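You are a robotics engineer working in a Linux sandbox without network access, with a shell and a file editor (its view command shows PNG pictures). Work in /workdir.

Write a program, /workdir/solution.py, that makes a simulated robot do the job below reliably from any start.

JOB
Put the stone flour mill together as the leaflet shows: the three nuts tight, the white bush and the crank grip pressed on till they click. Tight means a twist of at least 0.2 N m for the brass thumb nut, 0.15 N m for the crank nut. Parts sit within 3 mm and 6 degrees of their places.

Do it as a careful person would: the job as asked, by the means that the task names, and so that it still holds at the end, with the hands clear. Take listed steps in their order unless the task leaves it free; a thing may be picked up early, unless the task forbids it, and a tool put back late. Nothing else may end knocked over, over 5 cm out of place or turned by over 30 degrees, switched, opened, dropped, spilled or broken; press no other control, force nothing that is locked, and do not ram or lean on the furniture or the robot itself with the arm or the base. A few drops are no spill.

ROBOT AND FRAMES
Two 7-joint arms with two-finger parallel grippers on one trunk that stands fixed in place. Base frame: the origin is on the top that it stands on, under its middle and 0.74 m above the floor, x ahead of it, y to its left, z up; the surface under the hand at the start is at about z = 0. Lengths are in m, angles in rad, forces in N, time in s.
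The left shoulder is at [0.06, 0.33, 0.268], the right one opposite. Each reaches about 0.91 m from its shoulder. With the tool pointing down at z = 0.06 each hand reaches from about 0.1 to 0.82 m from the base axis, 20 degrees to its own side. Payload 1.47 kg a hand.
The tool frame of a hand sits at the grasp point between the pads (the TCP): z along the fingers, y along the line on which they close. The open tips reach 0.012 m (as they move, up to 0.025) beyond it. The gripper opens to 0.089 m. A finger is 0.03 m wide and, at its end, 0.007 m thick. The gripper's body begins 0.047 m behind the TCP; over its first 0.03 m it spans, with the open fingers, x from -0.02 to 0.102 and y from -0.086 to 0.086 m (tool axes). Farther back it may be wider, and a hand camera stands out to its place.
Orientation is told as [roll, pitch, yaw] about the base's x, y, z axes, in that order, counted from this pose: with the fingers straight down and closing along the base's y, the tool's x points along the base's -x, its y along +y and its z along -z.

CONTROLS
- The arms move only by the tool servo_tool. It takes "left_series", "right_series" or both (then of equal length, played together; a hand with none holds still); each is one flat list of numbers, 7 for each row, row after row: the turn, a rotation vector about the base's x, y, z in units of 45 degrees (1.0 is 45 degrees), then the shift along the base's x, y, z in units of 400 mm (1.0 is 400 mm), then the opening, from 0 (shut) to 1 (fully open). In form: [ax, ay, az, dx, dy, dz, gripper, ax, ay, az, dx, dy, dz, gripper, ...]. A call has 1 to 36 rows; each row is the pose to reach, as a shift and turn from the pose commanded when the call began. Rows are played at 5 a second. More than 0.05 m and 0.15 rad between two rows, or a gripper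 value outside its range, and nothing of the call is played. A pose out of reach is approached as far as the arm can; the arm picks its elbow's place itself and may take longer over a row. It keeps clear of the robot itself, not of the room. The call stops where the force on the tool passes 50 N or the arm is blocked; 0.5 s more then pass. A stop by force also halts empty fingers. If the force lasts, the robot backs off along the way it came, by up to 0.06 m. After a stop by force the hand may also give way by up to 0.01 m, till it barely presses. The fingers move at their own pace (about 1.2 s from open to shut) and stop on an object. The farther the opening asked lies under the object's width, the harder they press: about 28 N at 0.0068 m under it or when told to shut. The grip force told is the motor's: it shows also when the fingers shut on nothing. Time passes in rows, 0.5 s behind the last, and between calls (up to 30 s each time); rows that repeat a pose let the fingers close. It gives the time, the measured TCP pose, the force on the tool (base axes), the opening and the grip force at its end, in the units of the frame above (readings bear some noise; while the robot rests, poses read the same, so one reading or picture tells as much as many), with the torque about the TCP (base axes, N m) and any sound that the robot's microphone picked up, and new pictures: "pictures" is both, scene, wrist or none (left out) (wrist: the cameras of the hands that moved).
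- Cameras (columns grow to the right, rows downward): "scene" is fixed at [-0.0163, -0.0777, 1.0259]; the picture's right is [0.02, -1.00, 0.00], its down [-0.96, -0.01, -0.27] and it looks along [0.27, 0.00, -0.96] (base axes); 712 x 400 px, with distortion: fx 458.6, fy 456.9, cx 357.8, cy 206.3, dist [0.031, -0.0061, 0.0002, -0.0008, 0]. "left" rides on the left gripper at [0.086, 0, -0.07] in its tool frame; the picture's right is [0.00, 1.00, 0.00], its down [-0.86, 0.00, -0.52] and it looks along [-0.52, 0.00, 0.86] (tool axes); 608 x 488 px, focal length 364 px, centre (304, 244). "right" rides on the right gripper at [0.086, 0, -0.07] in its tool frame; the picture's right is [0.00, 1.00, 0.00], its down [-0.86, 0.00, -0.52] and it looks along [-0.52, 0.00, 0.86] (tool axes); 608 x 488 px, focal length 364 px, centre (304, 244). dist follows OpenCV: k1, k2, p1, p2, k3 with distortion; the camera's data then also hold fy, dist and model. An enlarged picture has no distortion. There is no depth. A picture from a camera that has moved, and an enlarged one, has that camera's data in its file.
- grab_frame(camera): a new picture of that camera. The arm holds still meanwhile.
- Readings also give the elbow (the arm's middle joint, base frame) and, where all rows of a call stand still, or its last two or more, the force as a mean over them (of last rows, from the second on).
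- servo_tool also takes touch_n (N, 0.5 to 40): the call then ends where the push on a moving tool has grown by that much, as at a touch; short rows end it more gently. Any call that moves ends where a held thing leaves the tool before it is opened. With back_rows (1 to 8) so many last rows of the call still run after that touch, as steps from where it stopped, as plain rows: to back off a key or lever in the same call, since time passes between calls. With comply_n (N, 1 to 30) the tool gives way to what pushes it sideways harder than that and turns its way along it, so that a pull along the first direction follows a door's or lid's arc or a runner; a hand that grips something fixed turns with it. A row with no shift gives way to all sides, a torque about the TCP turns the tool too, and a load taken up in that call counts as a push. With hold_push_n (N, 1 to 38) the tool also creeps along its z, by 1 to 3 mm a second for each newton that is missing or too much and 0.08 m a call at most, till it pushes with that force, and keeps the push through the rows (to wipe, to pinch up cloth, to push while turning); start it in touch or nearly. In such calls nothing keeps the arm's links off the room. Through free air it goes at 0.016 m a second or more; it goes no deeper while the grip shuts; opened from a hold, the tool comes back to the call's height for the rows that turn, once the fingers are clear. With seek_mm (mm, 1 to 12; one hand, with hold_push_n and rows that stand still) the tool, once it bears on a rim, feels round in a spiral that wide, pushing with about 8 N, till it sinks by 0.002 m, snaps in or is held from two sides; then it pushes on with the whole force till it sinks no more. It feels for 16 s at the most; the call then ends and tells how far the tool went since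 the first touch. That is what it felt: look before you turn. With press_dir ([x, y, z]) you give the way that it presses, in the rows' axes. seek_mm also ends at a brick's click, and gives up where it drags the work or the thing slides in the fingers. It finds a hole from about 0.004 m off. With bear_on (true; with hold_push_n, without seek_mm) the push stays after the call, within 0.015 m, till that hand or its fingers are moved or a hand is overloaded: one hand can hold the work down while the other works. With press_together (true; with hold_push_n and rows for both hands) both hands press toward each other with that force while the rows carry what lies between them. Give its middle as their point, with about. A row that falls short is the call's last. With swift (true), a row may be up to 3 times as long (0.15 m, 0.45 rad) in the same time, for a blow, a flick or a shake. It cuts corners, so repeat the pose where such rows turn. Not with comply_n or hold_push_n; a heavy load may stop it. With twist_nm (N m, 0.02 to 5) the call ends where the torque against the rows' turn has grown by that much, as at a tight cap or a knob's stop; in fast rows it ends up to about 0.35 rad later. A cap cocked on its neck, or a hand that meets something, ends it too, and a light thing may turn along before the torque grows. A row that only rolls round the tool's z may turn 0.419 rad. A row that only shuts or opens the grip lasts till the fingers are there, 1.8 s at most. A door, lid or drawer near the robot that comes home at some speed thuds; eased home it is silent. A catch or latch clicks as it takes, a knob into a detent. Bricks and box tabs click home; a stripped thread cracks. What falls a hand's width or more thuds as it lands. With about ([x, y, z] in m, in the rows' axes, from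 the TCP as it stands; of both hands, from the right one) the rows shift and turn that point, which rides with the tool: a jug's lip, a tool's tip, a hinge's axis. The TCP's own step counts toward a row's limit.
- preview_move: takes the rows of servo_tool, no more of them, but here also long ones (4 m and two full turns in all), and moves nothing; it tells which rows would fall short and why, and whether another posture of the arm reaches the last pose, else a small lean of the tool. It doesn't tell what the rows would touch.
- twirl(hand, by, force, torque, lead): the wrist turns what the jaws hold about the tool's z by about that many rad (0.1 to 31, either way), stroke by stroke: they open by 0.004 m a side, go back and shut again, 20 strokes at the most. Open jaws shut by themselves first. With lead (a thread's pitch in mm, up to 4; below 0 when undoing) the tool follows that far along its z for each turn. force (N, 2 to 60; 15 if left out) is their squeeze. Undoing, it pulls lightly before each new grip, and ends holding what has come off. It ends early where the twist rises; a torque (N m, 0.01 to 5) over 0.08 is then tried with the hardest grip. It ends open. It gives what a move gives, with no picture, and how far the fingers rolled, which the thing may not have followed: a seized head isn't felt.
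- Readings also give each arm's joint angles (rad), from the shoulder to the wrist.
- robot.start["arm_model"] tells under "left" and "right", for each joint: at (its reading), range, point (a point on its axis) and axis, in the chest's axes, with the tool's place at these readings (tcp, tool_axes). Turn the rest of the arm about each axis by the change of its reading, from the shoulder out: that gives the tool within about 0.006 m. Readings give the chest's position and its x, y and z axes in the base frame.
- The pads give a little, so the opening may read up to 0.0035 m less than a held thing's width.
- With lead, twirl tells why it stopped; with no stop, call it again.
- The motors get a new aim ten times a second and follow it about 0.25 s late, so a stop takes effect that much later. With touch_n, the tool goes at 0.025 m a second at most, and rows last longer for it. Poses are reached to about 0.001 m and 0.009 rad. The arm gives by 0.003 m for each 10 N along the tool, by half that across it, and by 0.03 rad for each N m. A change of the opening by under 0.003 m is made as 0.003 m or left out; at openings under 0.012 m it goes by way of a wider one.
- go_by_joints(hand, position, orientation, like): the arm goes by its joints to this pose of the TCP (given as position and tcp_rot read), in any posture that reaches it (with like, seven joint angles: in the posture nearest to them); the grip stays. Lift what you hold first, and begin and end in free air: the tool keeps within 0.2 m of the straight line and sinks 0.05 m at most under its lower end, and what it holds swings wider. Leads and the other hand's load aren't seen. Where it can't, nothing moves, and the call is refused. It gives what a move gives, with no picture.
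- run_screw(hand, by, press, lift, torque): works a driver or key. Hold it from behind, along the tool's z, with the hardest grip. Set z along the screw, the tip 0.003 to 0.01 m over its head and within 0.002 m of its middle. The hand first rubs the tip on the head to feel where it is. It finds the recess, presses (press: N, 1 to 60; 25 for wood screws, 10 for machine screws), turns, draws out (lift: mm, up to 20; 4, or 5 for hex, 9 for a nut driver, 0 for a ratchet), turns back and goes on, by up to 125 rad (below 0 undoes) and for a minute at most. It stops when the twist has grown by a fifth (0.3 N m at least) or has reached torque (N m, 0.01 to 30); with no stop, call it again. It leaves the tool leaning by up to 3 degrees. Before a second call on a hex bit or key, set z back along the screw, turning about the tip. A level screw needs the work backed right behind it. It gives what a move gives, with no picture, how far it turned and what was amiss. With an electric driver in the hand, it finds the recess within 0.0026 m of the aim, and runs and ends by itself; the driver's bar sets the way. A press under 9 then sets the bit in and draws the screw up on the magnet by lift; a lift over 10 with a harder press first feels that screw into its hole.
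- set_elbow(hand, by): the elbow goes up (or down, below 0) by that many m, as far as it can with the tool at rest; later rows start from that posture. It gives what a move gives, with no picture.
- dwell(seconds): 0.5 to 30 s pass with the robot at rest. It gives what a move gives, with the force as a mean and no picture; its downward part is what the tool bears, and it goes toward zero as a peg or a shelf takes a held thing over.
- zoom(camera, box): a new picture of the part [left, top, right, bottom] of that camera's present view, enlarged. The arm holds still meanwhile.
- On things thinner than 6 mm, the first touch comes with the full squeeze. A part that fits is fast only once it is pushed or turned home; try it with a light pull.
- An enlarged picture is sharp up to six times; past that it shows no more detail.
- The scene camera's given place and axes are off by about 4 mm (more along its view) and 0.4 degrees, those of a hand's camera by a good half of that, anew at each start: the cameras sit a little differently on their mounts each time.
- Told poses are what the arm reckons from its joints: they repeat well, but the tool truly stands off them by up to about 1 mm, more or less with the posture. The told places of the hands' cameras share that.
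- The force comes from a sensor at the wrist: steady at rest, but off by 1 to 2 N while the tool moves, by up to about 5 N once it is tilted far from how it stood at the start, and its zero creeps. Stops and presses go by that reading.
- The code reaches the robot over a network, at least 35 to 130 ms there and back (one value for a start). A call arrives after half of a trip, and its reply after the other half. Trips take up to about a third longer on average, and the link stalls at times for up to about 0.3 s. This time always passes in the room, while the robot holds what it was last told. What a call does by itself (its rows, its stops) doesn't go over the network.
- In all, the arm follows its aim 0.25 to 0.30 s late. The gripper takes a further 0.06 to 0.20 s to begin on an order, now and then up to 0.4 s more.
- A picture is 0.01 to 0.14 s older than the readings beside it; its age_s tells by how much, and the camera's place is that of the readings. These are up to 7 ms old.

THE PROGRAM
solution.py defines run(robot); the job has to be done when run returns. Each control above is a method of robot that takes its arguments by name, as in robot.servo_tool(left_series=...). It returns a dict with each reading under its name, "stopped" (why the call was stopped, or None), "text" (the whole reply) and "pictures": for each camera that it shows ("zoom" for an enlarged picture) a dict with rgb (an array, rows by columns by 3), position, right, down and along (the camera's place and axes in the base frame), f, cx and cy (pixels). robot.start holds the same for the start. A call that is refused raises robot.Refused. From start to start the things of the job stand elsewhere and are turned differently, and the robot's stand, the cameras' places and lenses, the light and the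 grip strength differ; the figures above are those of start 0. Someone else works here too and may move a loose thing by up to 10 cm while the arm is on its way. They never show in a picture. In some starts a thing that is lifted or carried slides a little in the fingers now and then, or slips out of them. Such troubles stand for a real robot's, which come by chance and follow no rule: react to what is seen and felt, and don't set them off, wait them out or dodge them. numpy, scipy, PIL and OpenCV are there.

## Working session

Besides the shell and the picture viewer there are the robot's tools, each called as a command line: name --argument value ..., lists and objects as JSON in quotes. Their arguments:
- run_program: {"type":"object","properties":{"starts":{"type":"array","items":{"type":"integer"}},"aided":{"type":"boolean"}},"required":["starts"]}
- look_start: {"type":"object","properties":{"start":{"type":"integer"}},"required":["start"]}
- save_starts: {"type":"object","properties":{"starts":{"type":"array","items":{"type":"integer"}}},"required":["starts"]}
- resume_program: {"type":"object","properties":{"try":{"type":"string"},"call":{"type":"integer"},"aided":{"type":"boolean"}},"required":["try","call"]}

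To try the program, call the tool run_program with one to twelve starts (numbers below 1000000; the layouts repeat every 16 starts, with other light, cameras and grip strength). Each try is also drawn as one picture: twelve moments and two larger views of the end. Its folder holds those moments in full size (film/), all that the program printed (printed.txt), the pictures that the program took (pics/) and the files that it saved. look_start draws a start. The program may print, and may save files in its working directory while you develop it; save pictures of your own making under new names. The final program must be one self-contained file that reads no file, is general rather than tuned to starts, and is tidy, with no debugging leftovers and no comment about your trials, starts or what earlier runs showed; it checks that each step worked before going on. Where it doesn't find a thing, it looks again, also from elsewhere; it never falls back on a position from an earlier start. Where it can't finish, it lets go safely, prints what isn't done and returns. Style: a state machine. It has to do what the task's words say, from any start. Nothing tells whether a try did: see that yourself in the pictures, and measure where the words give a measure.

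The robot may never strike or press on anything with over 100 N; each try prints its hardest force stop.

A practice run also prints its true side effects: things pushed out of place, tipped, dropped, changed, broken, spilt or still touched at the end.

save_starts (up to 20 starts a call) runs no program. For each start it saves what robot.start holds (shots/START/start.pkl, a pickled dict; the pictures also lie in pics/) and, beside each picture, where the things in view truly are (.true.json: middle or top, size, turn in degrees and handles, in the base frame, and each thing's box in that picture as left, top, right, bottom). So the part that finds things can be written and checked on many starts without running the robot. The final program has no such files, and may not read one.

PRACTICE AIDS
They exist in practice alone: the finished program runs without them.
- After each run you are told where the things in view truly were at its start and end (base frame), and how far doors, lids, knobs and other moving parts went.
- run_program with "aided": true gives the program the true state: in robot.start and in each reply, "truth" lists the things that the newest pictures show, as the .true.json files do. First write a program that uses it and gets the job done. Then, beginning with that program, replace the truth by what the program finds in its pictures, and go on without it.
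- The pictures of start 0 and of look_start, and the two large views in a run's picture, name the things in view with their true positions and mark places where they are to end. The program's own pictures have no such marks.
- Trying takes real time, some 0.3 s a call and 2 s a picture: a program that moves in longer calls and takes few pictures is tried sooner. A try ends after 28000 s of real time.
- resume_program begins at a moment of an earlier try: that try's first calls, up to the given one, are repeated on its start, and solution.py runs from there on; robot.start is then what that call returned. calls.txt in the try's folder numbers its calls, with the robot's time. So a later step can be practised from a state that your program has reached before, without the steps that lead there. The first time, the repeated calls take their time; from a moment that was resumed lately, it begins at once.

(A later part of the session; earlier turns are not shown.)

```bash
cd /workdir/work; cat devlog.py; cat ed.py; cat build.py; cat ls.py
```

```text
# ---- development harness: overlays, call counting, checkpoints
import os, glob, pickle, time, sys
np.set_printoptions(precision=2, suppress=True, linewidth=200)
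os.makedirs('fits', exist_ok=True); os.makedirs('states', exist_ok=True)
_T0, _LIMIT, _SURVEYS = time.time(), 5400, 4
import builtins
_log = open('log.txt', 'a')
def print(*a, **k):
    builtins.print(*a, file=_log, flush=True)
    if isinstance(a[0], str) and a[0].startswith(('not done', 'DEV')) and not _dev.get('told'):
        _dev['told'] = True; builtins.print(*a)
_dev = dict(n=0, calls=0, t=0.0, key=None)
def snap(view, tag, solids=None, pose=None, bodies=(), guess=None):
    im = view.rgb[:, :, ::-1].copy()
    if solids is not None:
        step = max(0.7e-3, 4 * view.grain(pose.p))
        for u, v in contour(solids, pose, view, step, bodies)[1]:
            im[int(round(v)), int(round(u))] = im[int(round(v)), int(round(u)) - 1] = (0, 0, 255)
    _dev['n'] += 1
    name = '%03d_%s' % (_dev['n'], tag.replace(' ', '_'))
    cv2.putText(im, name, (4, 18), 0, 0.6, (0, 255, 255), 2)
    cv2.imwrite('fits/%s.jpg' % name, im, [cv2.IMWRITE_JPEG_QUALITY, 93])
_fit_model = fit_model
def fit_model(solids, pose, views, freedom, bodies=(), pivot=None):
    fit = _fit_model(solids, pose, views, freedom, bodies, pivot)
    kinds = [k for k in globals().values() if isinstance(k, Kind) and any(s in k.solids for s in solids)]
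    if kinds and _dev.get('snaps', True):
        snap(views[0], kinds[0].name, solids, fit.pose, bodies)
        m = kinds[0].middle
        print('    fit %03d %-12s d %s turn %s share %.2f n %d' % (_dev['n'], kinds[0].name, (fit.pose(m) - pose(m)) @ freedom.axes / MM, np.degrees(turn_of(fit.pose.R @ pose.R.T) @ freedom.axes).round(1), fit.share, fit.count))
    return fit
class Counted:
    def __init__(self, robot):
        self._robot, self.start, self.Refused = robot, robot.start, robot.Refused
    def __getattr__(self, name):
        def call(**kw):
            _dev['calls'] += 1
            try:
                reply = getattr(self._robot, name)(**kw)
            except self.Refused as e:
                _dev['calls'] -= 1
                print('REFUSED', name, {k: np.array(v) for k, v in kw.items() if 'series' not in k}, _dev.get(kw.get('hand')), str(e)[:300]); raise
            odd = {k: v for k, v in reply.items() if k not in ('text', 'pictures', 'stopped', 't', 'head pan, tilt', 'chest position', 'chest axes') and 'joints allow' not in k and 'times; it has' not in k and 'mean force' not in k and 'touch' not in k and 'as much as was asked' not in str(v)
                   and k.split('_', 1)[-1] not in ('position', 'tcp_rot', 'wrist_force', 'moment', 'gripper_width', 'gripper_force', 'joint angles', 'elbow')}
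            if odd and name not in ('zoom', 'preview_move', 'grab_frame'): print('    !! call', _dev['calls'], name, str(odd)[:330])
            if 't' in reply and 'left_position' in reply:
                _dev['t'], _dev['key'] = reply['t'], _key(reply)
                for s in SIDES: _dev[s] = np.array(reply[s + '_joint angles'])
            return reply
        return call
def _key(reply):
    return '%.2f_%.3f' % (reply['t'], sum(reply['left_joint angles']) + 2 * sum(reply['right_joint angles']))
class _Saver(pickle.Pickler):
    def persistent_id(self, obj):
        if isinstance(obj, Counted): return 'robot'
        if isinstance(obj, Step) and obj in LEAFLET: return 'step:%d' % LEAFLET.index(obj)
        if isinstance(obj, Kind) or (isinstance(obj, type) and obj.__module__ == Pose.__module__):
            for name, value in globals().items():
                if value is obj: return 'global:' + name
class _Loader(pickle.Unpickler):
    def persistent_load(self, key):
        if key == 'robot': return self.robot
        return LEAFLET[int(key[5:])] if key.startswith('step:') else globals()[key[7:]]
def checkpoint(job, tag=''):
    if _dev['key']:
        with open('states/%s.pkl' % _dev['key'], 'wb') as f: _Saver(f).dump((job, _dev['calls'], _dev['n']))
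        print('[call %d t %.0f] %s' % (_dev['calls'], _dev['t'], tag))
def restored(robot):
    if robot.start.get('t', 0) > 0:
        paths = sorted(glob.glob('/workdir/runs/*_%s/states/*.pkl' % os.getcwd().split('_')[-1]), reverse=True)
        here = np.array(_key(robot.start).split('_'), float)
        path = min(paths, key=lambda p: round(np.abs(np.array(os.path.basename(p)[:-4].split('_'), float) - here) @ (1, 20), 1))
        print('here', here)
        with open(path, 'rb') as f:
            loader = _Loader(f); loader.robot = robot
            job, _dev['calls'], _dev['n'] = loader.load()
        print('restored', path)
        return job

def _trace(name):
    method = getattr(Job, name)
    def traced(self):
        if name in ('choose',): checkpoint(self)
        t0 = time.process_time(); _dev['snaps'] = name != 'survey'
        print('%s  [call %d t %.0f real %.0f]' % (name.upper(), _dev['calls'], _dev['t'], time.time() - _T0), flush=True)
        if time.time() - _T0 > _LIMIT or (name == 'survey' and self.surveys >= _SURVEYS): print('DEV STOP'); return None
        try:
            nxt = method(self)
        finally:
            dt = time.process_time() - t0
            if dt > 1.5: print('    cpu %.1f' % dt)
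        e = self.errand
        if name == 'survey':
            for t in self.room.loose + [t for t in self.room.things if t.kind is BASE]: print('    thing %-12s' % t.kind.name, t.middle / MM, 'yaw %.0f lean %.2f' % (math.degrees(t.pose.yaw), t.pose.lean))
        if name == 'choose' and nxt is State.LOCATE:
            tool = e.thing.pose @ e.grasp
            print('  errand', e.thing.kind.name, e.arm.side, 'from', e.thing.middle / MM, 'to', 'SEAT' if e.step else e.goal.p / MM, 'ease %.2f' % e.ease, 'w %.1f' % (e.hold.width / MM),
                  'lean %.2f' % (math.pi - tool.lean), 'q7 %.1f %.1f' % (e.arm.posture(tool)[0][6], e.arm.posture(e.goal @ e.grasp)[0][6]))
        if name == 'grasp': print('    width %.1f' % (e.arm.width / MM), 'F', e.arm.force, 'grip', e.arm.reply[e.arm.side + '_gripper_force'], 'off', (e.arm.in_hand.p - e.grasp.inverse.p) / MM)
        if name == 'shut': print('    at', (self.room.base.pose.inverse @ self.room.fitted(DRAWER).pose).p / MM)
        if name == 'drag': print('    base', self.room.base.pose.p / MM, '%.1f' % math.degrees(self.room.base.pose.yaw))
        if name in ('insert', 'slide') and e.arm.load: print('    at', (self.room.base.pose.inverse @ e.arm.load.pose).p / MM, 'seat', self.step.at / MM, 'F', e.arm.force)
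        return nxt
    setattr(Job, name, traced)
for _s in State:
    if hasattr(Job, _s.name.lower()): _trace(_s.name.lower())
_twirl, _servo, _clamp = Arm.twirl, Arm.servo, Job.clamp_crank
def _traced_twirl(self, *a):
    r = _twirl(self, *a); print('    twirl z %.1f q7 %.2f' % (self.tool.p[2] / MM, self.joints[6]), 'F', self.force, self.reply['stopped']); return r
def _traced_servo(self, rows, **o):
    _servo(self, rows, **o)
    if o.get('touch_n') and sys._getframe(2).f_code.co_name in ('slide', 'shut') or sys._getframe(1).f_code.co_name == 'haul': print('    --', (self.tool.p - rows[-1].p) / MM, 'F', self.force, self.reply['stopped'])
    if sys._getframe(1).f_code.co_name == 'lean': print('    lean', self.tool.p / MM, 'F', self.force)
    elif self.reply['stopped'] is None and (np.linalg.norm(self.tool.p - rows[-1].p) > 6 * MM or self.tool.angle_to(rows[-1]) > 0.04): print('    !! short', self.side, (self.tool.p - rows[-1].p) / MM, rows[-1].p, 'angle %.2f' % self.tool.angle_to(rows[-1]), self.joints)
def _traced_clamp(self, *a):
    r = _clamp(self, *a); arm = r[0]
    print('    clamp', arm.side, 'w %.1f' % (arm.width / MM), 'F', arm.force, 'grip', arm.reply[arm.side + '_gripper_force'], 'joints', arm.joints)
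    snap(arm.view_of(arm.picture()), 'clamp'); return r
Arm.twirl, Arm.servo, Job.clamp_crank = _traced_twirl, _traced_servo, _traced_clamp
_roll, _twice = Arm.roll, Job.sight_twice
def _traced_roll(self, angle, *a, **o):
    t0 = time.time(); r = _roll(self, angle, *a, **o)
    if o: print('    roll %.1f' % angle, r, 'z %.1f w %.1f q7 %.2f' % (self.tool.p[2] / MM, self.width / MM, self.joints[6]), 'F', self.force, 'M', np.array(self.reply[self.side + '_moment']), 't %.0f real %.0f' % (_dev['t'], time.time() - t0), self.reply['stopped'], flush=True)
    return r
def _traced_twice(self, arm, thing):
    p = thing.pose.p; _twice(self, arm, thing); print('    twice', (thing.pose.p - p) / MM, 'z %.1f' % (thing.pose.p[2] / MM))
Arm.roll, Job.sight_twice = _traced_roll, _traced_twice
def run(robot):
    robot = Counted(robot)
    job = restored(robot)
    job.run(State.CHOOSE) if job else Job(robot).run()
def sub(fn, old, new):
    s = open(fn).read()
    assert s.count(old) == 1, (fn, old, s.count(old))
    open(fn, 'w').write(s.replace(old, new))
def between(fn, a, b, new):
    s = open(fn).read()
    i = s.index(a); j = s.index(b, i) if b else len(s)
    open(fn, 'w').write(s[:i] + new + s[j:])
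A, B, C, D, E, F, G, H = ('/workdir/work/src/%s.py' % n for n in 'a_geometry b_vision c_parts d_arm e_room f_find g_plan h_job'.split())
#!/usr/bin/env python3
"""build.py [extra files...] -> /workdir/solution.py"""
import sys, glob, os
here = os.path.dirname(os.path.abspath(__file__))
text = ''.join(open(f).read() for f in sorted(glob.glob(here + '/src/*.py')))
for f in sys.argv[1:]:
    text += '\n\n' + open(os.path.join(here, f)).read()
open('/workdir/solution.py', 'w').write(text)
print(len(text.splitlines()), 'lines')
#!/usr/bin/env python3
"""ls.py RUN first last [cols] -> sheet of fit overlays"""
import sys, glob
from dev import *
run = sorted(glob.glob('/workdir/runs/%s*' % sys.argv[1]))[-1]
files = sorted(glob.glob(run + '/fits/*.jpg'))
sel = []
for a in sys.argv[2].split(','):
    if a[0].isdigit():
        lo, hi = (a.split('-') * 2)[:2]
        sel += [f for f in files if int(lo) <= int(os.path.basename(f)[:3]) <= int(hi)]
    else:
        sel += [f for f in files if a in os.path.basename(f)]
cols = int(sys.argv[3]) if len(sys.argv) > 3 else 4
w = int(sys.argv[4]) if len(sys.argv) > 4 else 456
sheet([cv2.imread(f) for f in sel], cols, size=(w, w * 488 // 608))
print(len(sel), 'of', len(files))
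```

```bash
cd /workdir/work; cat src/e_room.py src/g_plan.py
```

```text
# ---------------------------------------------------------------- the room

def skin(box, gap):
    """Points on the faces of a box."""
    axes = [np.linspace(a, b, math.ceil((b - a) / gap) + 1) for a, b in zip(box.low, box.high)]
    points = np.array(np.meshgrid(*axes)).reshape(3, -1).T
    return points[(np.isclose(points, box.low) | np.isclose(points, box.high)).any(axis=1)]


@functools.lru_cache(maxsize=None)
def hand_skin(millimetres):
    opening = millimetres * MM
    return np.vstack([skin(box, 8 * MM) for box in fingers(opening)]
                     + [skin(box, max(12 * MM, -0.2 * box.high[2])) for box in hand_body(opening)])


def hand_points(opening):
    """Points all over the fingers, the gripper, its camera and the wrist."""
    return hand_skin(round(min(max(opening, 0.0), OPEN) / MM))


def swept_points(opening):
    """The same for a hand that turns all the way round."""
    points = hand_points(opening)
    return np.vstack([points[i % 7::7] @ about_z(i * TURN / 16) for i in range(16)])


@functools.lru_cache(maxsize=None)
def solid_points(solid):
    if isinstance(solid, Lathe):
        return np.vstack([solid.at + level(arc(r, count=17), z) for r, z in solid.profile])
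    return np.vstack([along(level(solid.loops[0], z), 6 * MM)[0] for z in (solid.low[2], solid.high[2])])


@functools.lru_cache(maxsize=None)
def part_points(kind):
    return np.vstack([solid_points(solid) for solid in kind.solids if not isinstance(solid, Wire)])


def column(x, y, top, radius=0.0, half=None, yaw=0.0):
    """An upright obstacle: a round one, or an oblong one of these half sizes."""
    return (x, y, math.cos(yaw), math.sin(yaw), *(half or (0.0, 0.0)), radius, top)


def columns_of(solids, pose):
    for solid in solids:
        middle, half = pose((solid.low + solid.high) / 2), (solid.high - solid.low) / 2
        top = middle[2] + np.abs(pose.R[2]) @ half
        if isinstance(solid, Lathe) and abs(pose.R[2, 2]) > 0.95:
            yield column(*middle[:2], top, half[0])
        elif not isinstance(solid, Wire):
            level_axis = np.abs(pose.R[2]).argmin()
            yaw = math.atan2(pose.R[1, level_axis], pose.R[0, level_axis])
            yield column(*middle[:2], top, half=tuple((np.abs(about_z(-yaw) @ pose.R) @ half)[:2]), yaw=yaw)


def gaps(points, columns):
    """For each point and column, how far the point is beside it and how far above it."""
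    x, y, c, s, a, b, radius, top = np.asarray(columns, np.float32).T
    points = np.asarray(points, np.float32)
    dx, dy = points[:, :1] - x, points[:, 1:2] - y
    u, v = np.abs(c * dx + s * dy) - a, np.abs(c * dy - s * dx) - b
    beside = np.hypot(np.maximum(u, 0), np.maximum(v, 0)) + np.minimum(np.maximum(u, v), 0) - radius
    return beside, points[:, 2:] - top


def clearance(points, columns, enough=0.04):
    """How near the points come to any column; below zero they are within one."""
    low, high = points.min(axis=0), points.max(axis=0)
    beside, above = gaps([(*(low + high)[:2] / 2, low[2])], columns)
    near = (beside[0] < apart(low, high) / 2 + enough) & (above[0] < enough)
    if not near.any():
        return enough
    columns = np.asarray(columns)[near]
    beside, above = gaps(points[points[:, 2] < columns[:, 7].max() + enough], columns)
    gap = np.hypot(np.maximum(beside, 0), np.maximum(above, 0)) + np.minimum(np.maximum(beside, above), 0)
    return min(float(gap.min()), enough)


TRUNK = [column(0, 0, 0.05, 0.058), column(-0.022, 0, 0.118, half=(0.1, 0.03)), column(-0.03, 0, 1.0, 0.045)]


def foot_of(arm):
    return column(*arm.shoulder[:2], 0.34, 0.066)


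@dataclass(eq=False)
class Thing:
    """A part on the table, in a hand or, with its step, on the mill."""
    kind: Kind
    pose: Pose
    step: Step = None
    fast: bool = False

    @property
    def middle(self):
        return self.pose(self.kind.middle)

    @property
    def corners(self):
        return self.pose(self.kind.corners)

    @property
    def top(self):
        return self.corners[:, 2].max()

    @property
    def period(self):
        """The turn about the vertical after which it looks the same; none if it always does."""
        return self.kind.period if abs(self.pose.R[2, 2]) > 0.9 else TURN

    @property
    def columns(self):
        return list(columns_of(self.kind.solids, self.pose))


class Room:
    """What is known to stand within the arms' reach, the spots seen to be table, the poses that an arm failed
    to get to, the parts that were not where they were thought to be, and whether one may have fallen."""

    def __init__(self, arms):
        self.arms = arms
        self.things, self.clutter, self.holder, self.denied, self.doubts = [], [], [], [], []
        self.floor = np.zeros((0, 3))
        self.upset = False

    def other(self, arm):
        return self.arms[1 - self.arms.index(arm)]

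    @property
    def mill(self):
        return [thing for thing in self.things if thing.step or thing.kind is BASE]

    @property
    def loose(self):
        return [thing for thing in self.things if not thing.step and thing.kind is not BASE]

    @property
    def movable(self):
        """The loose parts that can be put aside; the shaft only stands in its holder."""
        return [thing for thing in self.loose if thing.kind is not SHAFT or thing.pose.lean > 0.5]

    @property
    def base(self):
        return self.fitted(BASE)

    def fitted(self, kind):
        return next(thing for thing in self.mill if thing.kind is kind)

    @property
    def fixed(self):
        """What is not to be moved, as columns."""
        return [*TRUNK, *self.clutter, *self.holder]

    @property
    def missing(self):
        kit = collections.Counter([BASE] + [step.kind for step in LEAFLET])
        return list((kit - collections.Counter(thing.kind for thing in self.things)).elements())

    def add(self, things, shots):
        for thing in things:
            if thing.kind is BASE:
                thing.pose = lettered_way(thing, shots)
            elif thing.kind is HOLDER:
                self.holder, thing = thing.columns[:1], Thing(SHAFT, thing.pose.raised(5 * MM))
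            self.things.append(thing)

    def done(self, step):
        return next((thing for thing in self.things if thing.step is step), None)

    def seat(self, step, mate=None):
        """Where a step's part comes to rest, going by the part it ends on or by another mate."""
        frame = self.fitted(mate or step.onto).pose
        home = flat(*frame(step.at * (1, 1, 0))[:2], step.at[2], frame.yaw)
        return drawn_out(home, step.proud) if step.kind is DRAWER else home.raised(step.proud)

    def move_mill(self, pose):
        change = pose @ self.base.pose.inverse
        for thing in self.mill:
            thing.pose = change @ thing.pose

    def bodies(self, around):
        """The parts that may hide some of this one."""
        return [(thing.kind.solids, thing.pose) for thing in self.things
                if thing is not around and apart(thing.middle, around.middle) < 0.2]


class Space:
    """What one arm has to keep clear of, with the other arm parked or at a given pose."""

    def __init__(self, room, arm, without=(), other_tool=None):
        self.room, self.arm, other = room, arm, room.other(arm)
        tool, links = other.frames(other.posture(other_tool or other.parking)[0])
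        columns = [*room.fixed, foot_of(other), *columns_of(fingers(0.05) + hand_body(0.05), tool),
                   *(column(x, y, z + LINK_RADIUS, LINK_RADIUS) for x, y, z in links),
                   *(piece for thing in room.things if thing not in without for piece in thing.columns)]
        self.for_links, self.for_hand = np.array(columns), np.array(columns + [foot_of(arm)])

    def gap(self, tool, links, points):
        return min(clearance(tool(points), self.for_hand), clearance(links, self.for_links, 0.1) - LINK_RADIUS)

    def comfort(self, tool):
        """How far the arm is from its limits at a pose: above zero it gets there, from one on with room to spare."""
        joints, reach = self.arm.posture(tool)
        wrist = tool((0.0, 0.0, -WRIST))
        if any(arm is self.arm and apart(pose.p, tool.p) < 0.02 and pose.angle_to(tool) < 0.3
               for arm, pose in self.room.denied):
            return -1.0
        return min((2.75 - max(abs(joints[4]), abs(joints[6]))) / 0.6, (3.15 - joints[3]) / 0.1, (reach - 0.008) / 0.04,
                   (joints[5] - 0.05 - 0.3 * min(abs(joints[4]), 1)) / 0.15,
                   *((apart(wrist, arm.shoulder) - 0.185) / 0.04 for arm in self.room.arms))

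    def ease(self, tool, points, rise=0.06):
        """Like comfort, for a hand that comes down to a pose and has to pass what stands there."""
        comfort = min(self.comfort(tool), self.comfort(tool.raised(rise)))
        if comfort < 0:
            return comfort
        links = self.arm.frames(self.arm.posture(tool)[0])[1]
        over_table = tool(points[points[:, 2] < -0.03])[:, 2].min()
        room = (min(self.gap(tool, links, points), over_table) - 3 * MM) / 0.012
        return min(comfort, room, 1.0) + 0.04 * (min(comfort, 3) + min(room, 3)) * (room > 0)

    def passage(self, start, goal, points, margin):
        """The stops (pose and joints) within a clear swing between two postures, close enough to follow it;
        None if it isn't clear. The margin is a function of the tool's place."""
        frames = self.arm.swing(start, goal)
        if any(self.gap(tool, links, points) < margin(tool.p) or tool(points)[:, 2].min() < 0.02 for tool, links in frames):
            return None
        places = np.array([tool.p for tool, _ in frames])
        bulge = np.linalg.norm(places - np.linspace(places[0], places[-1], len(places)), axis=1).max()
        sag = min(places[0, 2], places[-1, 2]) - places[:, 2].min()
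        legs = math.ceil(math.sqrt(max(bulge / 0.16, sag / 0.035, 1.0)))
        return [(self.arm.frames(joints)[0], joints) for joints in np.linspace(start, goal, legs + 1)[1:-1]]

    def ways(self, goal):
        """The stops of ways to above a goal: straight across and ever higher, and then with a detour."""
        arm = self.arm

        def ends(height):
            return [arm.within_reach(pose.raised(max(0.0, height - pose.p[2]))) for pose in (arm.aim, goal)]

        yield from map(ends, np.arange(0.06, 0.42, 0.02))
        for height in (0.3, 0.38, 0.2):
            (first, last), detours = ends(height), []
            for out, bearing, end in itertools.product((0.33, 0.45), np.arange(-1.6, 1.7, 0.4), (first, last)):
                stop = hand_pose(arm.shoulder * (1, 1, 0) + about_z(bearing) @ (out, 0, height), 0.0)
                detours.append(arm.wound(stop, arm.posture(end)[0][6]))
            detours.sort(key=lambda stop: apart(stop.p, first.p) + apart(stop.p, last.p))
            yield from ([first, stop, last] for stop in detours if self.comfort(stop) > 0)

    def route(self, goal, points):
        """The pose to rise to and the stops to swing through, on a way with room to spare or else a narrow one."""
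        arm = self.arm
        here, plain = min(self.gap(*arm.frames(arm.joints), points), 0.005), arm.posture(arm.tool)[0]
        for margin in (lambda place: 0.018, lambda place: min(0.005, here - 2 * MM + 0.1 * apart(place, arm.tool.p))):
            for stops in self.ways(goal):
                postures, swings = [arm.posture(stop)[0] for stop in stops], []
                postures[0] = arm.joints + wrap(postures[0] - plain)
                for start, end, stop in zip(postures, postures[1:], stops[1:]):
                    between = self.passage(start, end, points, margin)
                    if between is None:
                        break
                    swings += [*between, (stop, end)]
                else:
                    return stops[0], swings
        return None


# ---------------------------------------------------------------- planning

DRAWER_RUN = 0.042
HAUL = 0.05
STAND_OFF = 0.06
PITCHES = (0, 0.2, -0.2, 0.4, -0.4)


@dataclass
class Errand:
    """One trip with one part. The grasp is the tool's pose in the part's frame; the rest is how the part
    will lie when it is put on the table."""
    thing: Thing
    arm: Arm
    hold: Hold
    grasp: Pose
    rest: Pose
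    ease: float
    merit: float
    goal: Pose = None
    step: Step = None

    def to(self, goal, ease, step=None):
        wind = [self.arm.posture(pose @ self.grasp)[0][6] for pose in (self.thing.pose, goal)] if ease > 0 else (0, 0)
        return Errand(self.thing, self.arm, self.hold, self.grasp, self.rest, min(self.ease, ease),
                      self.merit + 0.3 * ease - 0.02 * abs(wind[1] - wind[0]), goal, step)

    @property
    def rank(self):
        return self.ease > 0, self.ease + self.merit

    @property
    def upright(self):
        return self.rest.lean < 0.1

    def laden(self):
        return np.vstack([hand_points(self.hold.opening), self.grasp.inverse(part_points(self.thing.kind))])


def best(errands):
    return max(errands, key=lambda errand: errand.rank, default=None)


def feasible(errand):
    return errand is not None and errand.ease > 0


def grasp_pose(spot, hold, heading, pitch=0.0):
    """The tool with its tips at a spot; when it is pitched, with their lower corner there."""
    corner = np.sign(pitch) * np.array([10 * MM, 0.0, -0.5 * MM])
    return hand_pose(spot, heading, pitch) @ Pose(corner - (0.0, 0.0, tip_length(hold.width)))


def resting(kind, R):
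    """A part in this attitude on the table, with its middle over the origin."""
    return Pose((*-(R @ kind.middle)[:2], -(part_points(kind) @ R[2]).min()), R)


def grasps(thing, any_way):
    """The ways to take a part: the hold, the grasp, its pitch, and how the part will then be put down."""
    kind, axis, hold = thing.kind, thing.pose.R[:, 2], thing.kind.holds[0]
    upright = resting(kind, np.eye(3))
    if axis[2] > 0.9:
        for hold in kind.holds if any_way else [hold]:
            for heading, pitch in itertools.product(hold.headings, PITCHES if any_way else (0,)):
                yield hold, grasp_pose(hold.spot, hold, heading, pitch), pitch, upright
    elif any_way and axis[2] > -0.7:
        x, y, z = thing.pose((*hold.spot[:2], max(hold.spot[2], 0.65 * kind.height)))
        heading = math.atan2(axis[1], axis[0])
        spot, lying = (x, y, max(z - 10 * MM, MM)), resting(kind, thing.pose.R)
        for turn, pitch in ((0, 0.9), (0, 1.05), (math.pi, -0.6)):
            yield hold, thing.pose.inverse @ grasp_pose(spot, hold, heading + turn, pitch), 0.0, upright
        for turn, pitch in itertools.product((0, math.pi), PITCHES):
            yield hold, thing.pose.inverse @ grasp_pose(spot, hold, heading + turn, pitch), pitch, lying
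    elif any_way:
        x, y, z = thing.pose((*hold.spot[:2], kind.height))
        for heading in hold.headings:
            tool = grasp_pose((x, y, z + MM), hold, thing.pose.yaw + heading, 0.9)
            on_side = turned(-math.pi / 2 * tool.R[:, 1]) @ thing.pose.R
            yield hold, thing.pose.inverse @ tool, 0.0, resting(kind, on_side)


def spins(pose, period):
    return [pose.spun(angle) for angle in np.arange(0, TURN - 0.01, period or TURN / 24)]


def sagging(seat):
    """A drawer that has been started into its opening, with its front down on the table."""
    return seat @ Pose((0, 0, -4.4 * MM), turned((0.1, 0, 0)))


def track(start, goal):
    """The outlines of the base as it is dragged to a goal, and may turn on the way."""
    rim = along(level(BASE.solids[0].loops[0], 0), 0.01)[0]
    return np.vstack([pose.spun(slew * min(7 * apart(pose.p, start.p), 0.3))(rim)
                      for pose in line(start, goal, 0.012) for slew in (-1, 0, 1)])


class Planner:
    """Chooses hands, grasps and places so that every move is within reach and clear."""

    def __init__(self, room):
        self.room = room
        self.site = None
        self.busy = None

    def spaces(self, without):
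        return {arm: Space(self.room, arm, without) for arm in self.room.arms}

    def picks(self, thing, spaces, any_way):
        picks = []
        for hold, grasp, pitch, rest in grasps(thing, any_way):
            tool, points = thing.pose @ grasp, hand_points(hold.opening)
            if any_way and clearance(tool(points[points[:, 2] < -0.035]), thing.columns) < 2 * MM:
                continue
            for arm, space in spaces.items():
                ease = space.ease(tool, points)
                merit = 0.3 * ease - abs(pitch) - 0.2 * thing.kind.holds.index(hold) + 0.15 * (arm is self.busy)
                picks.append(Errand(thing, arm, hold, grasp, rest, ease, merit))
        return sorted(picks, key=lambda pick: pick.rank, reverse=True)

    @staticmethod
    def placing(space, pick, goal, step):
        """The ease of putting a part at its goal."""
        if step is None:
            return space.ease(goal @ pick.grasp, pick.laden)
        points = hand_points(pick.hold.opening)
        if step.kind is DRAWER:
            return min(space.ease(drawn_out(goal, 0.012) @ pick.grasp, points),
                       space.ease(drawn_out(goal, DRAWER_RUN + 0.008) @ pick.grasp, pick.laden))
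        return space.ease(goal.raised(0.01) @ pick.grasp, points, max(step.entry - step.at[2], 0.03) + 0.01)

    def direct(self, thing, goals, step, without=()):
        """The best single trip of a part to one of the goals."""
        spaces, known, errands = self.spaces((thing, *without)), {}, []
        picks = [pick for pick in self.picks(thing, spaces, step is None) if pick.ease > 0]
        for arm in self.room.arms:
            for pick, goal in itertools.product([pick for pick in picks if pick.arm is arm][:12], goals):
                tool = goal @ pick.grasp
                key = (arm, *np.round([*tool.p, *tool.R[:, 0]], 3))
                if key not in known:
                    known[key] = self.placing(spaces[arm], pick, goal, step)
                errands.append(pick.to(goal, known[key], step))
        return best(errands)

    def blocker(self, errand):
        """The loose part that is most in the way of an errand."""
        points = [(errand.thing.pose @ errand.grasp)(hand_points(errand.hold.opening))]
        if errand.goal:
            runs = (0.0, DRAWER_RUN + 0.008) if errand.step and errand.step.kind is DRAWER else (0.0,)
            points += [(drawn_out(errand.goal, run) @ errand.grasp)(errand.laden) for run in runs]
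        return min((thing for thing in self.room.movable if thing is not errand.thing),
                   key=lambda thing: min(clearance(some, thing.columns, 0.2) for some in points))

    def free_spots(self, thing):
        """Spots with room for a part and the fingers, off the base's and the drawer's way; nearest first."""
        site, floor = self.site or self.room.base.pose, self.room.floor
        front = 0.05 if self.room.done(LEAFLET[1]) else 0.15
        columns = [*self.room.fixed, *map(foot_of, self.room.arms),
                   column(*site((0, -front / 2, 0))[:2], 1, half=(0.085, 0.055 + front / 2), yaw=site.yaw),
                   *(column(*pose.p[:2], 1, 0.09) for pose in line(self.room.base.pose, site, 0.02) if self.site),
                   *(piece for other in self.room.things if other is not thing for piece in other.columns)]
        spare = gaps(floor, columns)[0].min(axis=1) - apart(thing.kind.low, thing.kind.high) / 2.5
        cost = sum(np.linalg.norm(floor - place * (1, 1, 0), axis=1) for place in (thing.middle, site.p))
        spots = []
        for i in np.argsort(cost - 4 * np.minimum(spare, 0.04)):
            if spare[i] > 0.016 and all(apart(floor[i], spot) > 0.035 for spot in spots):
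                spots.append(floor[i])
        return spots

    def put_away(self, picks, spaces, suits=lambda errand: True):
        """A trip to the nearest free spot that suits, with one of these grasps."""
        thing, narrow = picks[0].thing, []
        for spot in self.free_spots(thing)[:80]:
            errands = []
            for pick, turn in itertools.product(picks, np.arange(12) * TURN / 12):
                goal = flat(*spot, turn) @ pick.rest
                errands.append(pick.to(goal, self.placing(spaces[pick.arm], pick, goal, None)))
            errands.sort(key=lambda errand: errand.rank, reverse=True)
            for errand in filter(feasible, errands[:12 if Thing(thing.kind, picks[0].rest).period else 1]):
                if errand.ease < min(0.5, picks[-1].ease):
                    narrow.append(errand)
                elif suits(errand):
                    return errand
        return next(filter(suits, sorted(narrow, key=lambda errand: -errand.ease)[:20]), None)

    def aside(self, thing, suits=lambda errand: True, waiting=()):
        """Moves a part to a free spot, upright if that can be done; if it is hemmed in, its neighbour goes first."""
        spaces = self.spaces((thing,))
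        picks = [pick for pick in self.picks(thing, spaces, True) if pick.ease > 0]
        for upright in (True, False):
            few = [pick for arm in spaces
                   for pick in [pick for pick in picks if pick.arm is arm and pick.upright == upright][:2]]
            errand = few and self.put_away(sorted(few, key=lambda pick: -pick.ease), spaces, suits)
            if errand:
                return errand
        pick = best(self.picks(thing, self.spaces((thing, *self.room.movable)), True))
        if not picks and feasible(pick) and thing not in waiting:
            return self.aside(self.blocker(pick), waiting=(*waiting, thing))
        return None

    def toward(self, thing, goals, step):
        """The next trip that gets a part nearer to one of the goals."""
        errand = self.direct(thing, goals, step)
        if feasible(errand):
            return errand
        errand = self.direct(thing, goals, step, self.room.movable)
        if feasible(errand):
            return self.aside(self.blocker(errand))

        def suits(trip):
            moved = Thing(thing.kind, trip.goal)
            if trip.upright:
                then = self.direct(moved, goals, step, (thing, *self.room.movable))
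            else:
                then = best(pick for pick in self.picks(moved, self.spaces((thing,)), True) if pick.upright)
            return feasible(then) and then.ease > (0.2 if trip.upright else 0.5)

        return self.aside(thing, suits)

    def tow(self):
        """A drag of the base toward its site; what lies in its way goes first."""
        base, spaces = self.room.base, self.spaces(self.room.mill)
        way = self.site.p - base.pose.p
        goal = base.pose.shifted(unit(way) * min(np.linalg.norm(way), HAUL))
        for thing in self.room.movable:
            if clearance(track(base.pose, goal), thing.columns) < 6 * MM:
                return self.aside(thing)
        picks = [pick for pick in self.picks(base, spaces, True) if pick.ease > 0]
        for pick in picks:
            pick.merit += 0.5 * abs((goal @ pick.grasp).R[:, 1] @ unit(way))
        errand = best(pick.to(goal, spaces[pick.arm].ease(goal @ pick.grasp, hand_points(pick.hold.opening)))
                      for pick in picks)
        return errand if feasible(errand) else None

    def errand_for(self, step):
        room, base = self.room, self.room.base.pose
        if not room.done(LEAFLET[0]) and not self.workable(base, 0.4 if self.site else 0.1):
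            self.site = self.site and Pose(self.site.p, base.R)
            if not (self.site and self.workable(self.site, 0.5)):
                self.site = self.better_site()
            return self.site and self.tow()
        self.site = None
        lane = [column(*base((0, -0.11, 0))[:2], 1, half=(0.052, 0.065), yaw=base.yaw)]
        for thing in room.movable if step.kind is DRAWER else ():
            if clearance(thing.pose(part_points(thing.kind)), lane) < 0 and thing.kind is not DRAWER:
                return self.aside(thing)
        goals = spins(room.seat(step), step.period)
        if step.kind is CRANK:
            eases = [self.clamp(goal, CRANK.height, room.fitted(SHAFT))[0] for goal in goals]
            goals = [goal for goal, ease in zip(goals, eases) if ease >= min(0.8, max(eases))]
        things = sorted((thing for thing in room.loose if thing.kind is step.kind),
                        key=lambda thing: apart(thing.pose.p, goals[0].p))
        return next(filter(None, (self.toward(thing, goals, step) for thing in things)), None)

    def over(self, spot, hold, without, arms=None, other_tool=None):
        """The ease, arm and pose with which a hand best works at a spot from above, free to turn."""
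        choices = []
        for arm in arms or self.room.arms:
            space = Space(self.room, arm, without, other_tool)
            tool = arm.wound(grasp_pose(spot, hold, 0.0), 0.0)
            choices.append((space.ease(tool, swept_points(hold.opening)), arm, tool))
        return max(choices, key=lambda choice: choice[0] * (1.1 if choice[1] is self.busy else 1.0))

    def at_knob(self, drawer):
        """The ease, arm and grasp with which a hand best takes the drawer's knob and pushes it home."""
        points, choices = hand_points(DRAWER_KNOB.opening), []
        home = drawn_out(self.room.seat(LEAFLET[1]), 8 * MM - LEAFLET[1].proud)
        for (arm, space), heading in itertools.product(self.spaces((drawer,)).items(), DRAWER_KNOB.headings):
            grasp = grasp_pose(DRAWER_KNOB.spot, DRAWER_KNOB, heading)
            choices.append((min(space.ease(pose.raised(5 * MM) @ grasp, points) for pose in (drawer.pose, home)), arm, grasp))
        return max(choices, key=lambda choice: choice[0] * (1.1 if choice[1] is self.busy else 1.0))

    def clamp(self, crank, width, *without, nut=True):
        """The ease, arm and pose with which a level hand best closes over the crank's end and leaves room
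        for the other hand at the nut; and that hand's pose."""
        centre, points, choices = crank((*np.multiply(PIN, MM), width / 2)), hand_points(width + 0.018), []
        for arm in self.room.arms:
            space = Space(self.room, arm, without)
            for slant, side in itertools.product(np.radians(range(-90, 91, 15)), (UP, -UP)):
                way = -about_z(crank.yaw + slant)[:, 0]
                tool = Pose(centre, np.column_stack([cross(side, way), side, way])).advanced(0.011 - tip_length(width))
                ease = min(space.ease(tool, points, 0.0), space.ease(tool.advanced(-STAND_OFF), points))
                choices.append((ease - 0.05 * abs(slant), arm, tool, None))
        choices.sort(key=lambda choice: -choice[0])
        if nut:
            hold, few = CRANK_NUT.holds[0], choices[:4]
            spot = np.append(crank.p[:2], LEAFLET[-2].at[2]) + hold.spot
            partners = [self.over(spot, hold, without, [self.room.other(arm)], tool) for _, arm, tool, _ in few]
            choices = [(min(choice[0], ease), *choice[1:3], tool) for choice, (ease, _, tool) in zip(few, partners)]
        return max(choices, key=lambda choice: choice[0])

    def workable(self, site, least):
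        """Whether the steps that need the most room have this much ease, with the base at a site
        and loose parts gone."""
        trial = Room(self.room.arms)
        trial.clutter = self.room.fixed
        trial.things = [Thing(BASE, site), *(thing for thing in self.room.loose if thing not in self.room.movable)]
        planner = Planner(trial)
        spaces = planner.spaces(())

        def eases(step):
            thing, hold = Thing(step.kind, trial.seat(step, BASE)), step.kind.holds[0]
            if step.kind is NUT:
                return [planner.over(thing.pose(hold.spot), hold, ())[0]]
            if step.kind is DRAWER and planner.at_knob(Thing(DRAWER, sagging(thing.pose)))[0] <= least:
                return []
            if step.kind is CRANK:
                return (planner.clamp(goal, CRANK.height)[0] for goal in spins(thing.pose, SIXTH))
            return (self.placing(space, Errand(thing, arm, hold, grasp, Pose(), 1, 0), thing.pose, step)
                    for arm, space in spaces.items() for _, grasp, _, _ in grasps(thing, False))

        return all(any(ease > least for ease in eases(step))
                   for step in LEAFLET if step.kind in (DRAWER, BRIDGE, NUT, CRANK))

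    def better_site(self):
        """A workable site for the base, as near as may be to where it stands, with few parts in the way."""
        room, base, sites = self.room, self.room.base.pose, []
        fixed = [*room.fixed, *map(foot_of, room.arms)]
        room_now = min(clearance(track(base, base), fixed) - 2 * MM, 0.01)
        for far, bearing in itertools.product((0.03, 0.05, 0.075, 0.1, 0.14, 0.19, 0.25), np.arange(16) * TURN / 16):
            site = base.shifted(far * about_z(bearing)[:, 0])
            outlines = track(base, site)
            if site.p[0] > 0.15 and clearance(outlines, fixed) > room_now:
                in_way = sum(clearance(outlines, thing.columns) < 6 * MM for thing in room.loose)
                sites.append((0.3 * in_way + 10 * far, site))
        sites.sort(key=lambda pair: pair[0])
        return next((site for _, site in sites if self.workable(site, 0.7)), None)
```

```bash
cd /workdir/runs; grep -v '^    thing' 031_start48/log.txt | cut -c1-220 | tail -70
```

```text
SLIDE  [call 198 t 320 real 449]
    fit 049 drawer       d [-0.05  0.01  0.08] turn [ 0. -0.  0.] share 0.84 n 502
    -- [  3.98 -30.09   1.5 ] F [-0.8 -0.5  2. ] stopped in row 18 (left hand): the force on the tool changed by as much as was asked; the commanded pose now lies on the row's line, as far along as the tool got
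drawer: it stuck 30 mm before its place
    at [  -0.44 -139.75    6.58] seat [  0. -45.   5.] F [-0.4  0.1 -1.2]
ALIGN  [call 204 t 330 real 462]
    fit 050 drawer       d [ 0.04  0.05 -0.02] turn [ 0. -0. -0.] share 0.83 n 502
    fit 051 base         d [-0.32 -0.36 -0.  ] turn [ 0.   0.  -0.2] share 0.86 n 479
SLIDE  [call 209 t 334 real 468]
    fit 052 drawer       d [-0.12  0.02  0.16] turn [ 0.  -0.1  0.1] share 0.85 n 502
    -- [  3.27 -27.8    1.5 ] F [-0.1  1.3  2.5] stopped in row 18 (left hand): the force on the tool changed by as much as was asked; the commanded pose now lies on the row's line, as far along as the tool got
drawer: it stuck 28 mm before its place
    at [  -0.27 -140.18    6.9 ] seat [  0. -45.   5.] F [ 0.   0.1 -0.8]
ALIGN  [call 215 t 344 real 481]
    fit 053 drawer       d [ 0.07  0.05 -0.05] turn [-0. -0.  0.] share 0.79 n 502
    fit 054 base         d [-0.16  0.12 -0.  ] turn [-0.   0.   0.1] share 0.90 n 478
SLIDE  [call 220 t 348 real 487]
    fit 055 drawer       d [-0.08  0.01  0.12] turn [ 0.  -0.1  0.1] share 0.83 n 502
    -- [-0.57 -0.53  1.8 ] F [ 0.1 -1.1  2.2] None
[call 227 t 363] 
CHOOSE  [call 227 t 363 real 504]
SHUT  [call 227 t 363 real 504]
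    fit 056 drawer       d [-2.34  4.73  0.  ] turn [-0.  0.  0.] share 0.41 n 172
drawer: could not shut the drawer: something is in the fingers' way
RECOVER  [call 231 t 368 real 508]
[call 233 t 371] 
CHOOSE  [call 233 t 371 real 511]
SHUT  [call 233 t 371 real 511]
    fit 057 drawer       d [2.04 2.15 0.  ] turn [-0.  -0.  -0.2] share 0.48 n 185
drawer: could not shut the drawer: something is in the fingers' way
RECOVER  [call 237 t 376 real 516]
[call 239 t 379] 
CHOOSE  [call 239 t 379 real 519]
SHUT  [call 239 t 379 real 519]
    fit 058 drawer       d [-0.44 -0.19  0.  ] turn [-0.  -0.  -0.1] share 0.47 n 186
drawer: could not shut the drawer: something is in the fingers' way
RECOVER  [call 243 t 384 real 523]
[call 245 t 386] 
CHOOSE  [call 245 t 386 real 526]
SHUT  [call 245 t 386 real 526]
    fit 059 drawer       d [ 0.46 -2.2   0.  ] turn [ 0.  -0.  -0.1] share 0.34 n 176
drawer: could not shut the drawer: something is in the fingers' way
RECOVER  [call 249 t 391 real 530]
[call 251 t 394] 
CHOOSE  [call 251 t 394 real 533]
SHUT  [call 251 t 394 real 533]
    fit 060 drawer       d [-0.22  1.53  0.  ] turn [-0.  -0.  -0.4] share 0.47 n 185
drawer: could not shut the drawer: something is in the fingers' way
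RECOVER  [call 255 t 399 real 538]
[call 257 t 402] 
CHOOSE  [call 257 t 402 real 540]
LEAVE  [call 257 t 402 real 540]
not done: the drawer is not made fast
not done: the spring is not fitted
not done: the bed stone is not fitted
not done: the runner stone is not fitted
not done: the pillar is not fitted
not done: the pillar is not fitted
not done: the casing is not fitted
not done: the bridge is not fitted
not done: the brass nut is not fitted
not done: the brass nut is not fitted
not done: the hopper is not fitted
not done: the shaft is not fitted
not done: the lid is not fitted
not done: the bush is not fitted
not done: the crank is not fitted
not done: the washer is not fitted
not done: the crank nut is not fitted
not done: the crank grip is not fitted
```

```bash
cd /workdir/runs; for s in 49 50 52 57 58; do echo == $s; grep -E '^    --|stuck|    at ' 031_start$s/log.txt | cut -c1-110 | head -12; done; cd ../work; python3 ls.py 031_start48 49-60 4 400
```

```text
== 49
    at [-0.07  0.25 50.9 ] seat [ 0.  0. 51.] F [-3.  -3.7  9.3]
    -- [-34.78  -2.67  -0.5 ] F [-0.6  0.1 -0.6] stopped in row 14 (right hand): the force on the tool changed
drawer: it stuck 35 mm before its place
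    at [  -0.38 -138.82    7.04] seat [  0. -45.   5.] F [ 0.2  0.  -0.7]
    -- [-34.14  -2.37   0.2 ] F [-0.1 -0.1  0. ] stopped in row 13 (right hand): the force on the tool changed
drawer: it stuck 34 mm before its place
    at [   0.02 -139.06    7.39] seat [  0. -45.   5.] F [ 0.1 -0.2 -0.8]
    -- [-34.55  -2.82  -0.5 ] F [-0.8 -0.1 -0.4] stopped in row 16 (right hand): the force on the tool changed
drawer: it stuck 35 mm before its place
    at [  -0.3  -137.94    7.22] seat [  0. -45.   5.] F [ 0.1  0.1 -0.5]
    -- [-30.91  -2.17   1.5 ] F [-0.4 -0.6  0.4] stopped in row 17 (right hand): the force on the tool changed
drawer: it stuck 31 mm before its place
== 50
cork pad: it stuck 27 mm over its seat
    at [ -0.21  -0.04 132.  ] seat [ 0.  0. 51.] F [0.2 0.  0.2]
    at [ 0.18  0.18 51.88] seat [ 0.  0. 51.] F [-2.1 -3.   9. ]
    -- [-10.59 -28.71   1.6 ] F [-0.5  0.7  2.8] stopped in row 19 (left hand): the force on the tool changed 
drawer: it stuck 30 mm before its place
    at [  -0.26 -140.26    6.6 ] seat [  0. -45.   5.] F [-0.3  0.5 -0.1]
    -- [ -9.89 -27.62   1.8 ] F [-0.4  0.4  0.5] stopped in row 19 (left hand): the force on the tool changed 
drawer: it stuck 29 mm before its place
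    at [  -0.72 -139.82    7.4 ] seat [  0. -45.   5.] F [-0.2  0.3 -0.3]
    -- [ -9.85 -27.47   1.6 ] F [-1.1  0.8  2.9] stopped in row 19 (left hand): the force on the tool changed 
drawer: it stuck 29 mm before its place
    at [  -0.79 -139.48    6.3 ] seat [  0. -45.   5.] F [-0.1  0.2  0. ]
== 52
    at [-0.25 -0.24 50.9 ] seat [ 0.  0. 51.] F [-2.8 -3.8  8.8]
    -- [-34.44   0.67  -0.5 ] F [-0.3 -0.2 -0.9] stopped in row 14 (left hand): the force on the tool changed 
drawer: it stuck 35 mm before its place
    at [  -0.29 -139.47    6.73] seat [  0. -45.   5.] F [ 0.2  0.2 -0.9]
    -- [-33.37   0.55  -0.27] F [-0.6 -0.2 -0.7] stopped in row 16 (left hand): the force on the tool changed 
drawer: it stuck 34 mm before its place
    at [  -0.34 -138.96    7.56] seat [  0. -45.   5.] F [ 0.3 -0.1 -0.8]
    -- [-32.97   0.64  -0.47] F [-0.4 -0.1 -0.5] stopped in row 17 (left hand): the force on the tool changed 
drawer: it stuck 33 mm before its place
    at [   0.13 -139.05    6.73] seat [  0. -45.   5.] F [ 0.3  0.  -0.8]
    -- [-34.03   0.69  -0.5 ] F [-0.3 -0.1 -0.7] stopped in row 15 (left hand): the force on the tool changed 
drawer: it stuck 34 mm before its place
== 57
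    at [-0.45  0.16 51.  ] seat [ 0.  0. 51.] F [-1.4 -2.3  8. ]
    -- [-31.06  -2.35   1.5 ] F [-0.4  0.3  2.2] stopped in row 17 (right hand): the force on the tool changed
drawer: it stuck 31 mm before its place
    at [   0.33 -140.18    6.9 ] seat [  0. -45.   5.] F [ 0.   0.6 -0.3]
    -- [-32.7  -2.3   1.2] F [-0.6  0.4  1. ] stopped in row 15 (right hand): the force on the tool changed by
drawer: it stuck 33 mm before its place
    at [   0.22 -139.7     6.7 ] seat [  0. -45.   5.] F [-0.3  0.3 -0.1]
    -- [-34.17  -2.73  -0.8 ] F [-1.4  0.6 -0.4] stopped in row 16 (right hand): the force on the tool changed
drawer: it stuck 34 mm before its place
    at [   0.68 -139.06    7.26] seat [  0. -45.   5.] F [-0.3  0.5 -0.1]
    -- [-33.58  -3.04  -0.6 ] F [-1.3  0.8 -0.1] stopped in row 17 (right hand): the force on the tool changed
drawer: it stuck 34 mm before its place
== 58
cork pad: it stuck 29 mm over its seat
    at [  0.1    0.12 131.68] seat [ 0.  0. 51.] F [0.5 0.  0. ]
    at [ 0.21 -0.29 51.97] seat [ 0.  0. 51.] F [0.1 0.2 1.1]
    -- [15.33 29.84 -0.  ] F [ 0.7  0.6 -0.1] stopped in row 16 (left hand): the force on the tool changed by 
drawer: it stuck 34 mm before its place
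    at [   0.55 -138.95    6.61] seat [  0. -45.   5.] F [ 0.6 -0.1 -0.1]
    -- [15.03 28.66  1.1 ] F [0.9 0.3 1.1] stopped in row 16 (left hand): the force on the tool changed by as 
drawer: it stuck 32 mm before its place
    at [   0.85 -139.85    6.76] seat [  0. -45.   5.] F [ 0.6 -0.2 -0.3]
    -- [15.75 31.11 -0.2 ] F [ 1.3  1.  -0.6] stopped in row 14 (left hand): the force on the tool changed by 
drawer: it stuck 35 mm before its place
    at [  -0.1  -139.21    6.56] seat [  0. -45.   5.] F [ 0.4  0.1 -0.1]
12 of 60
```

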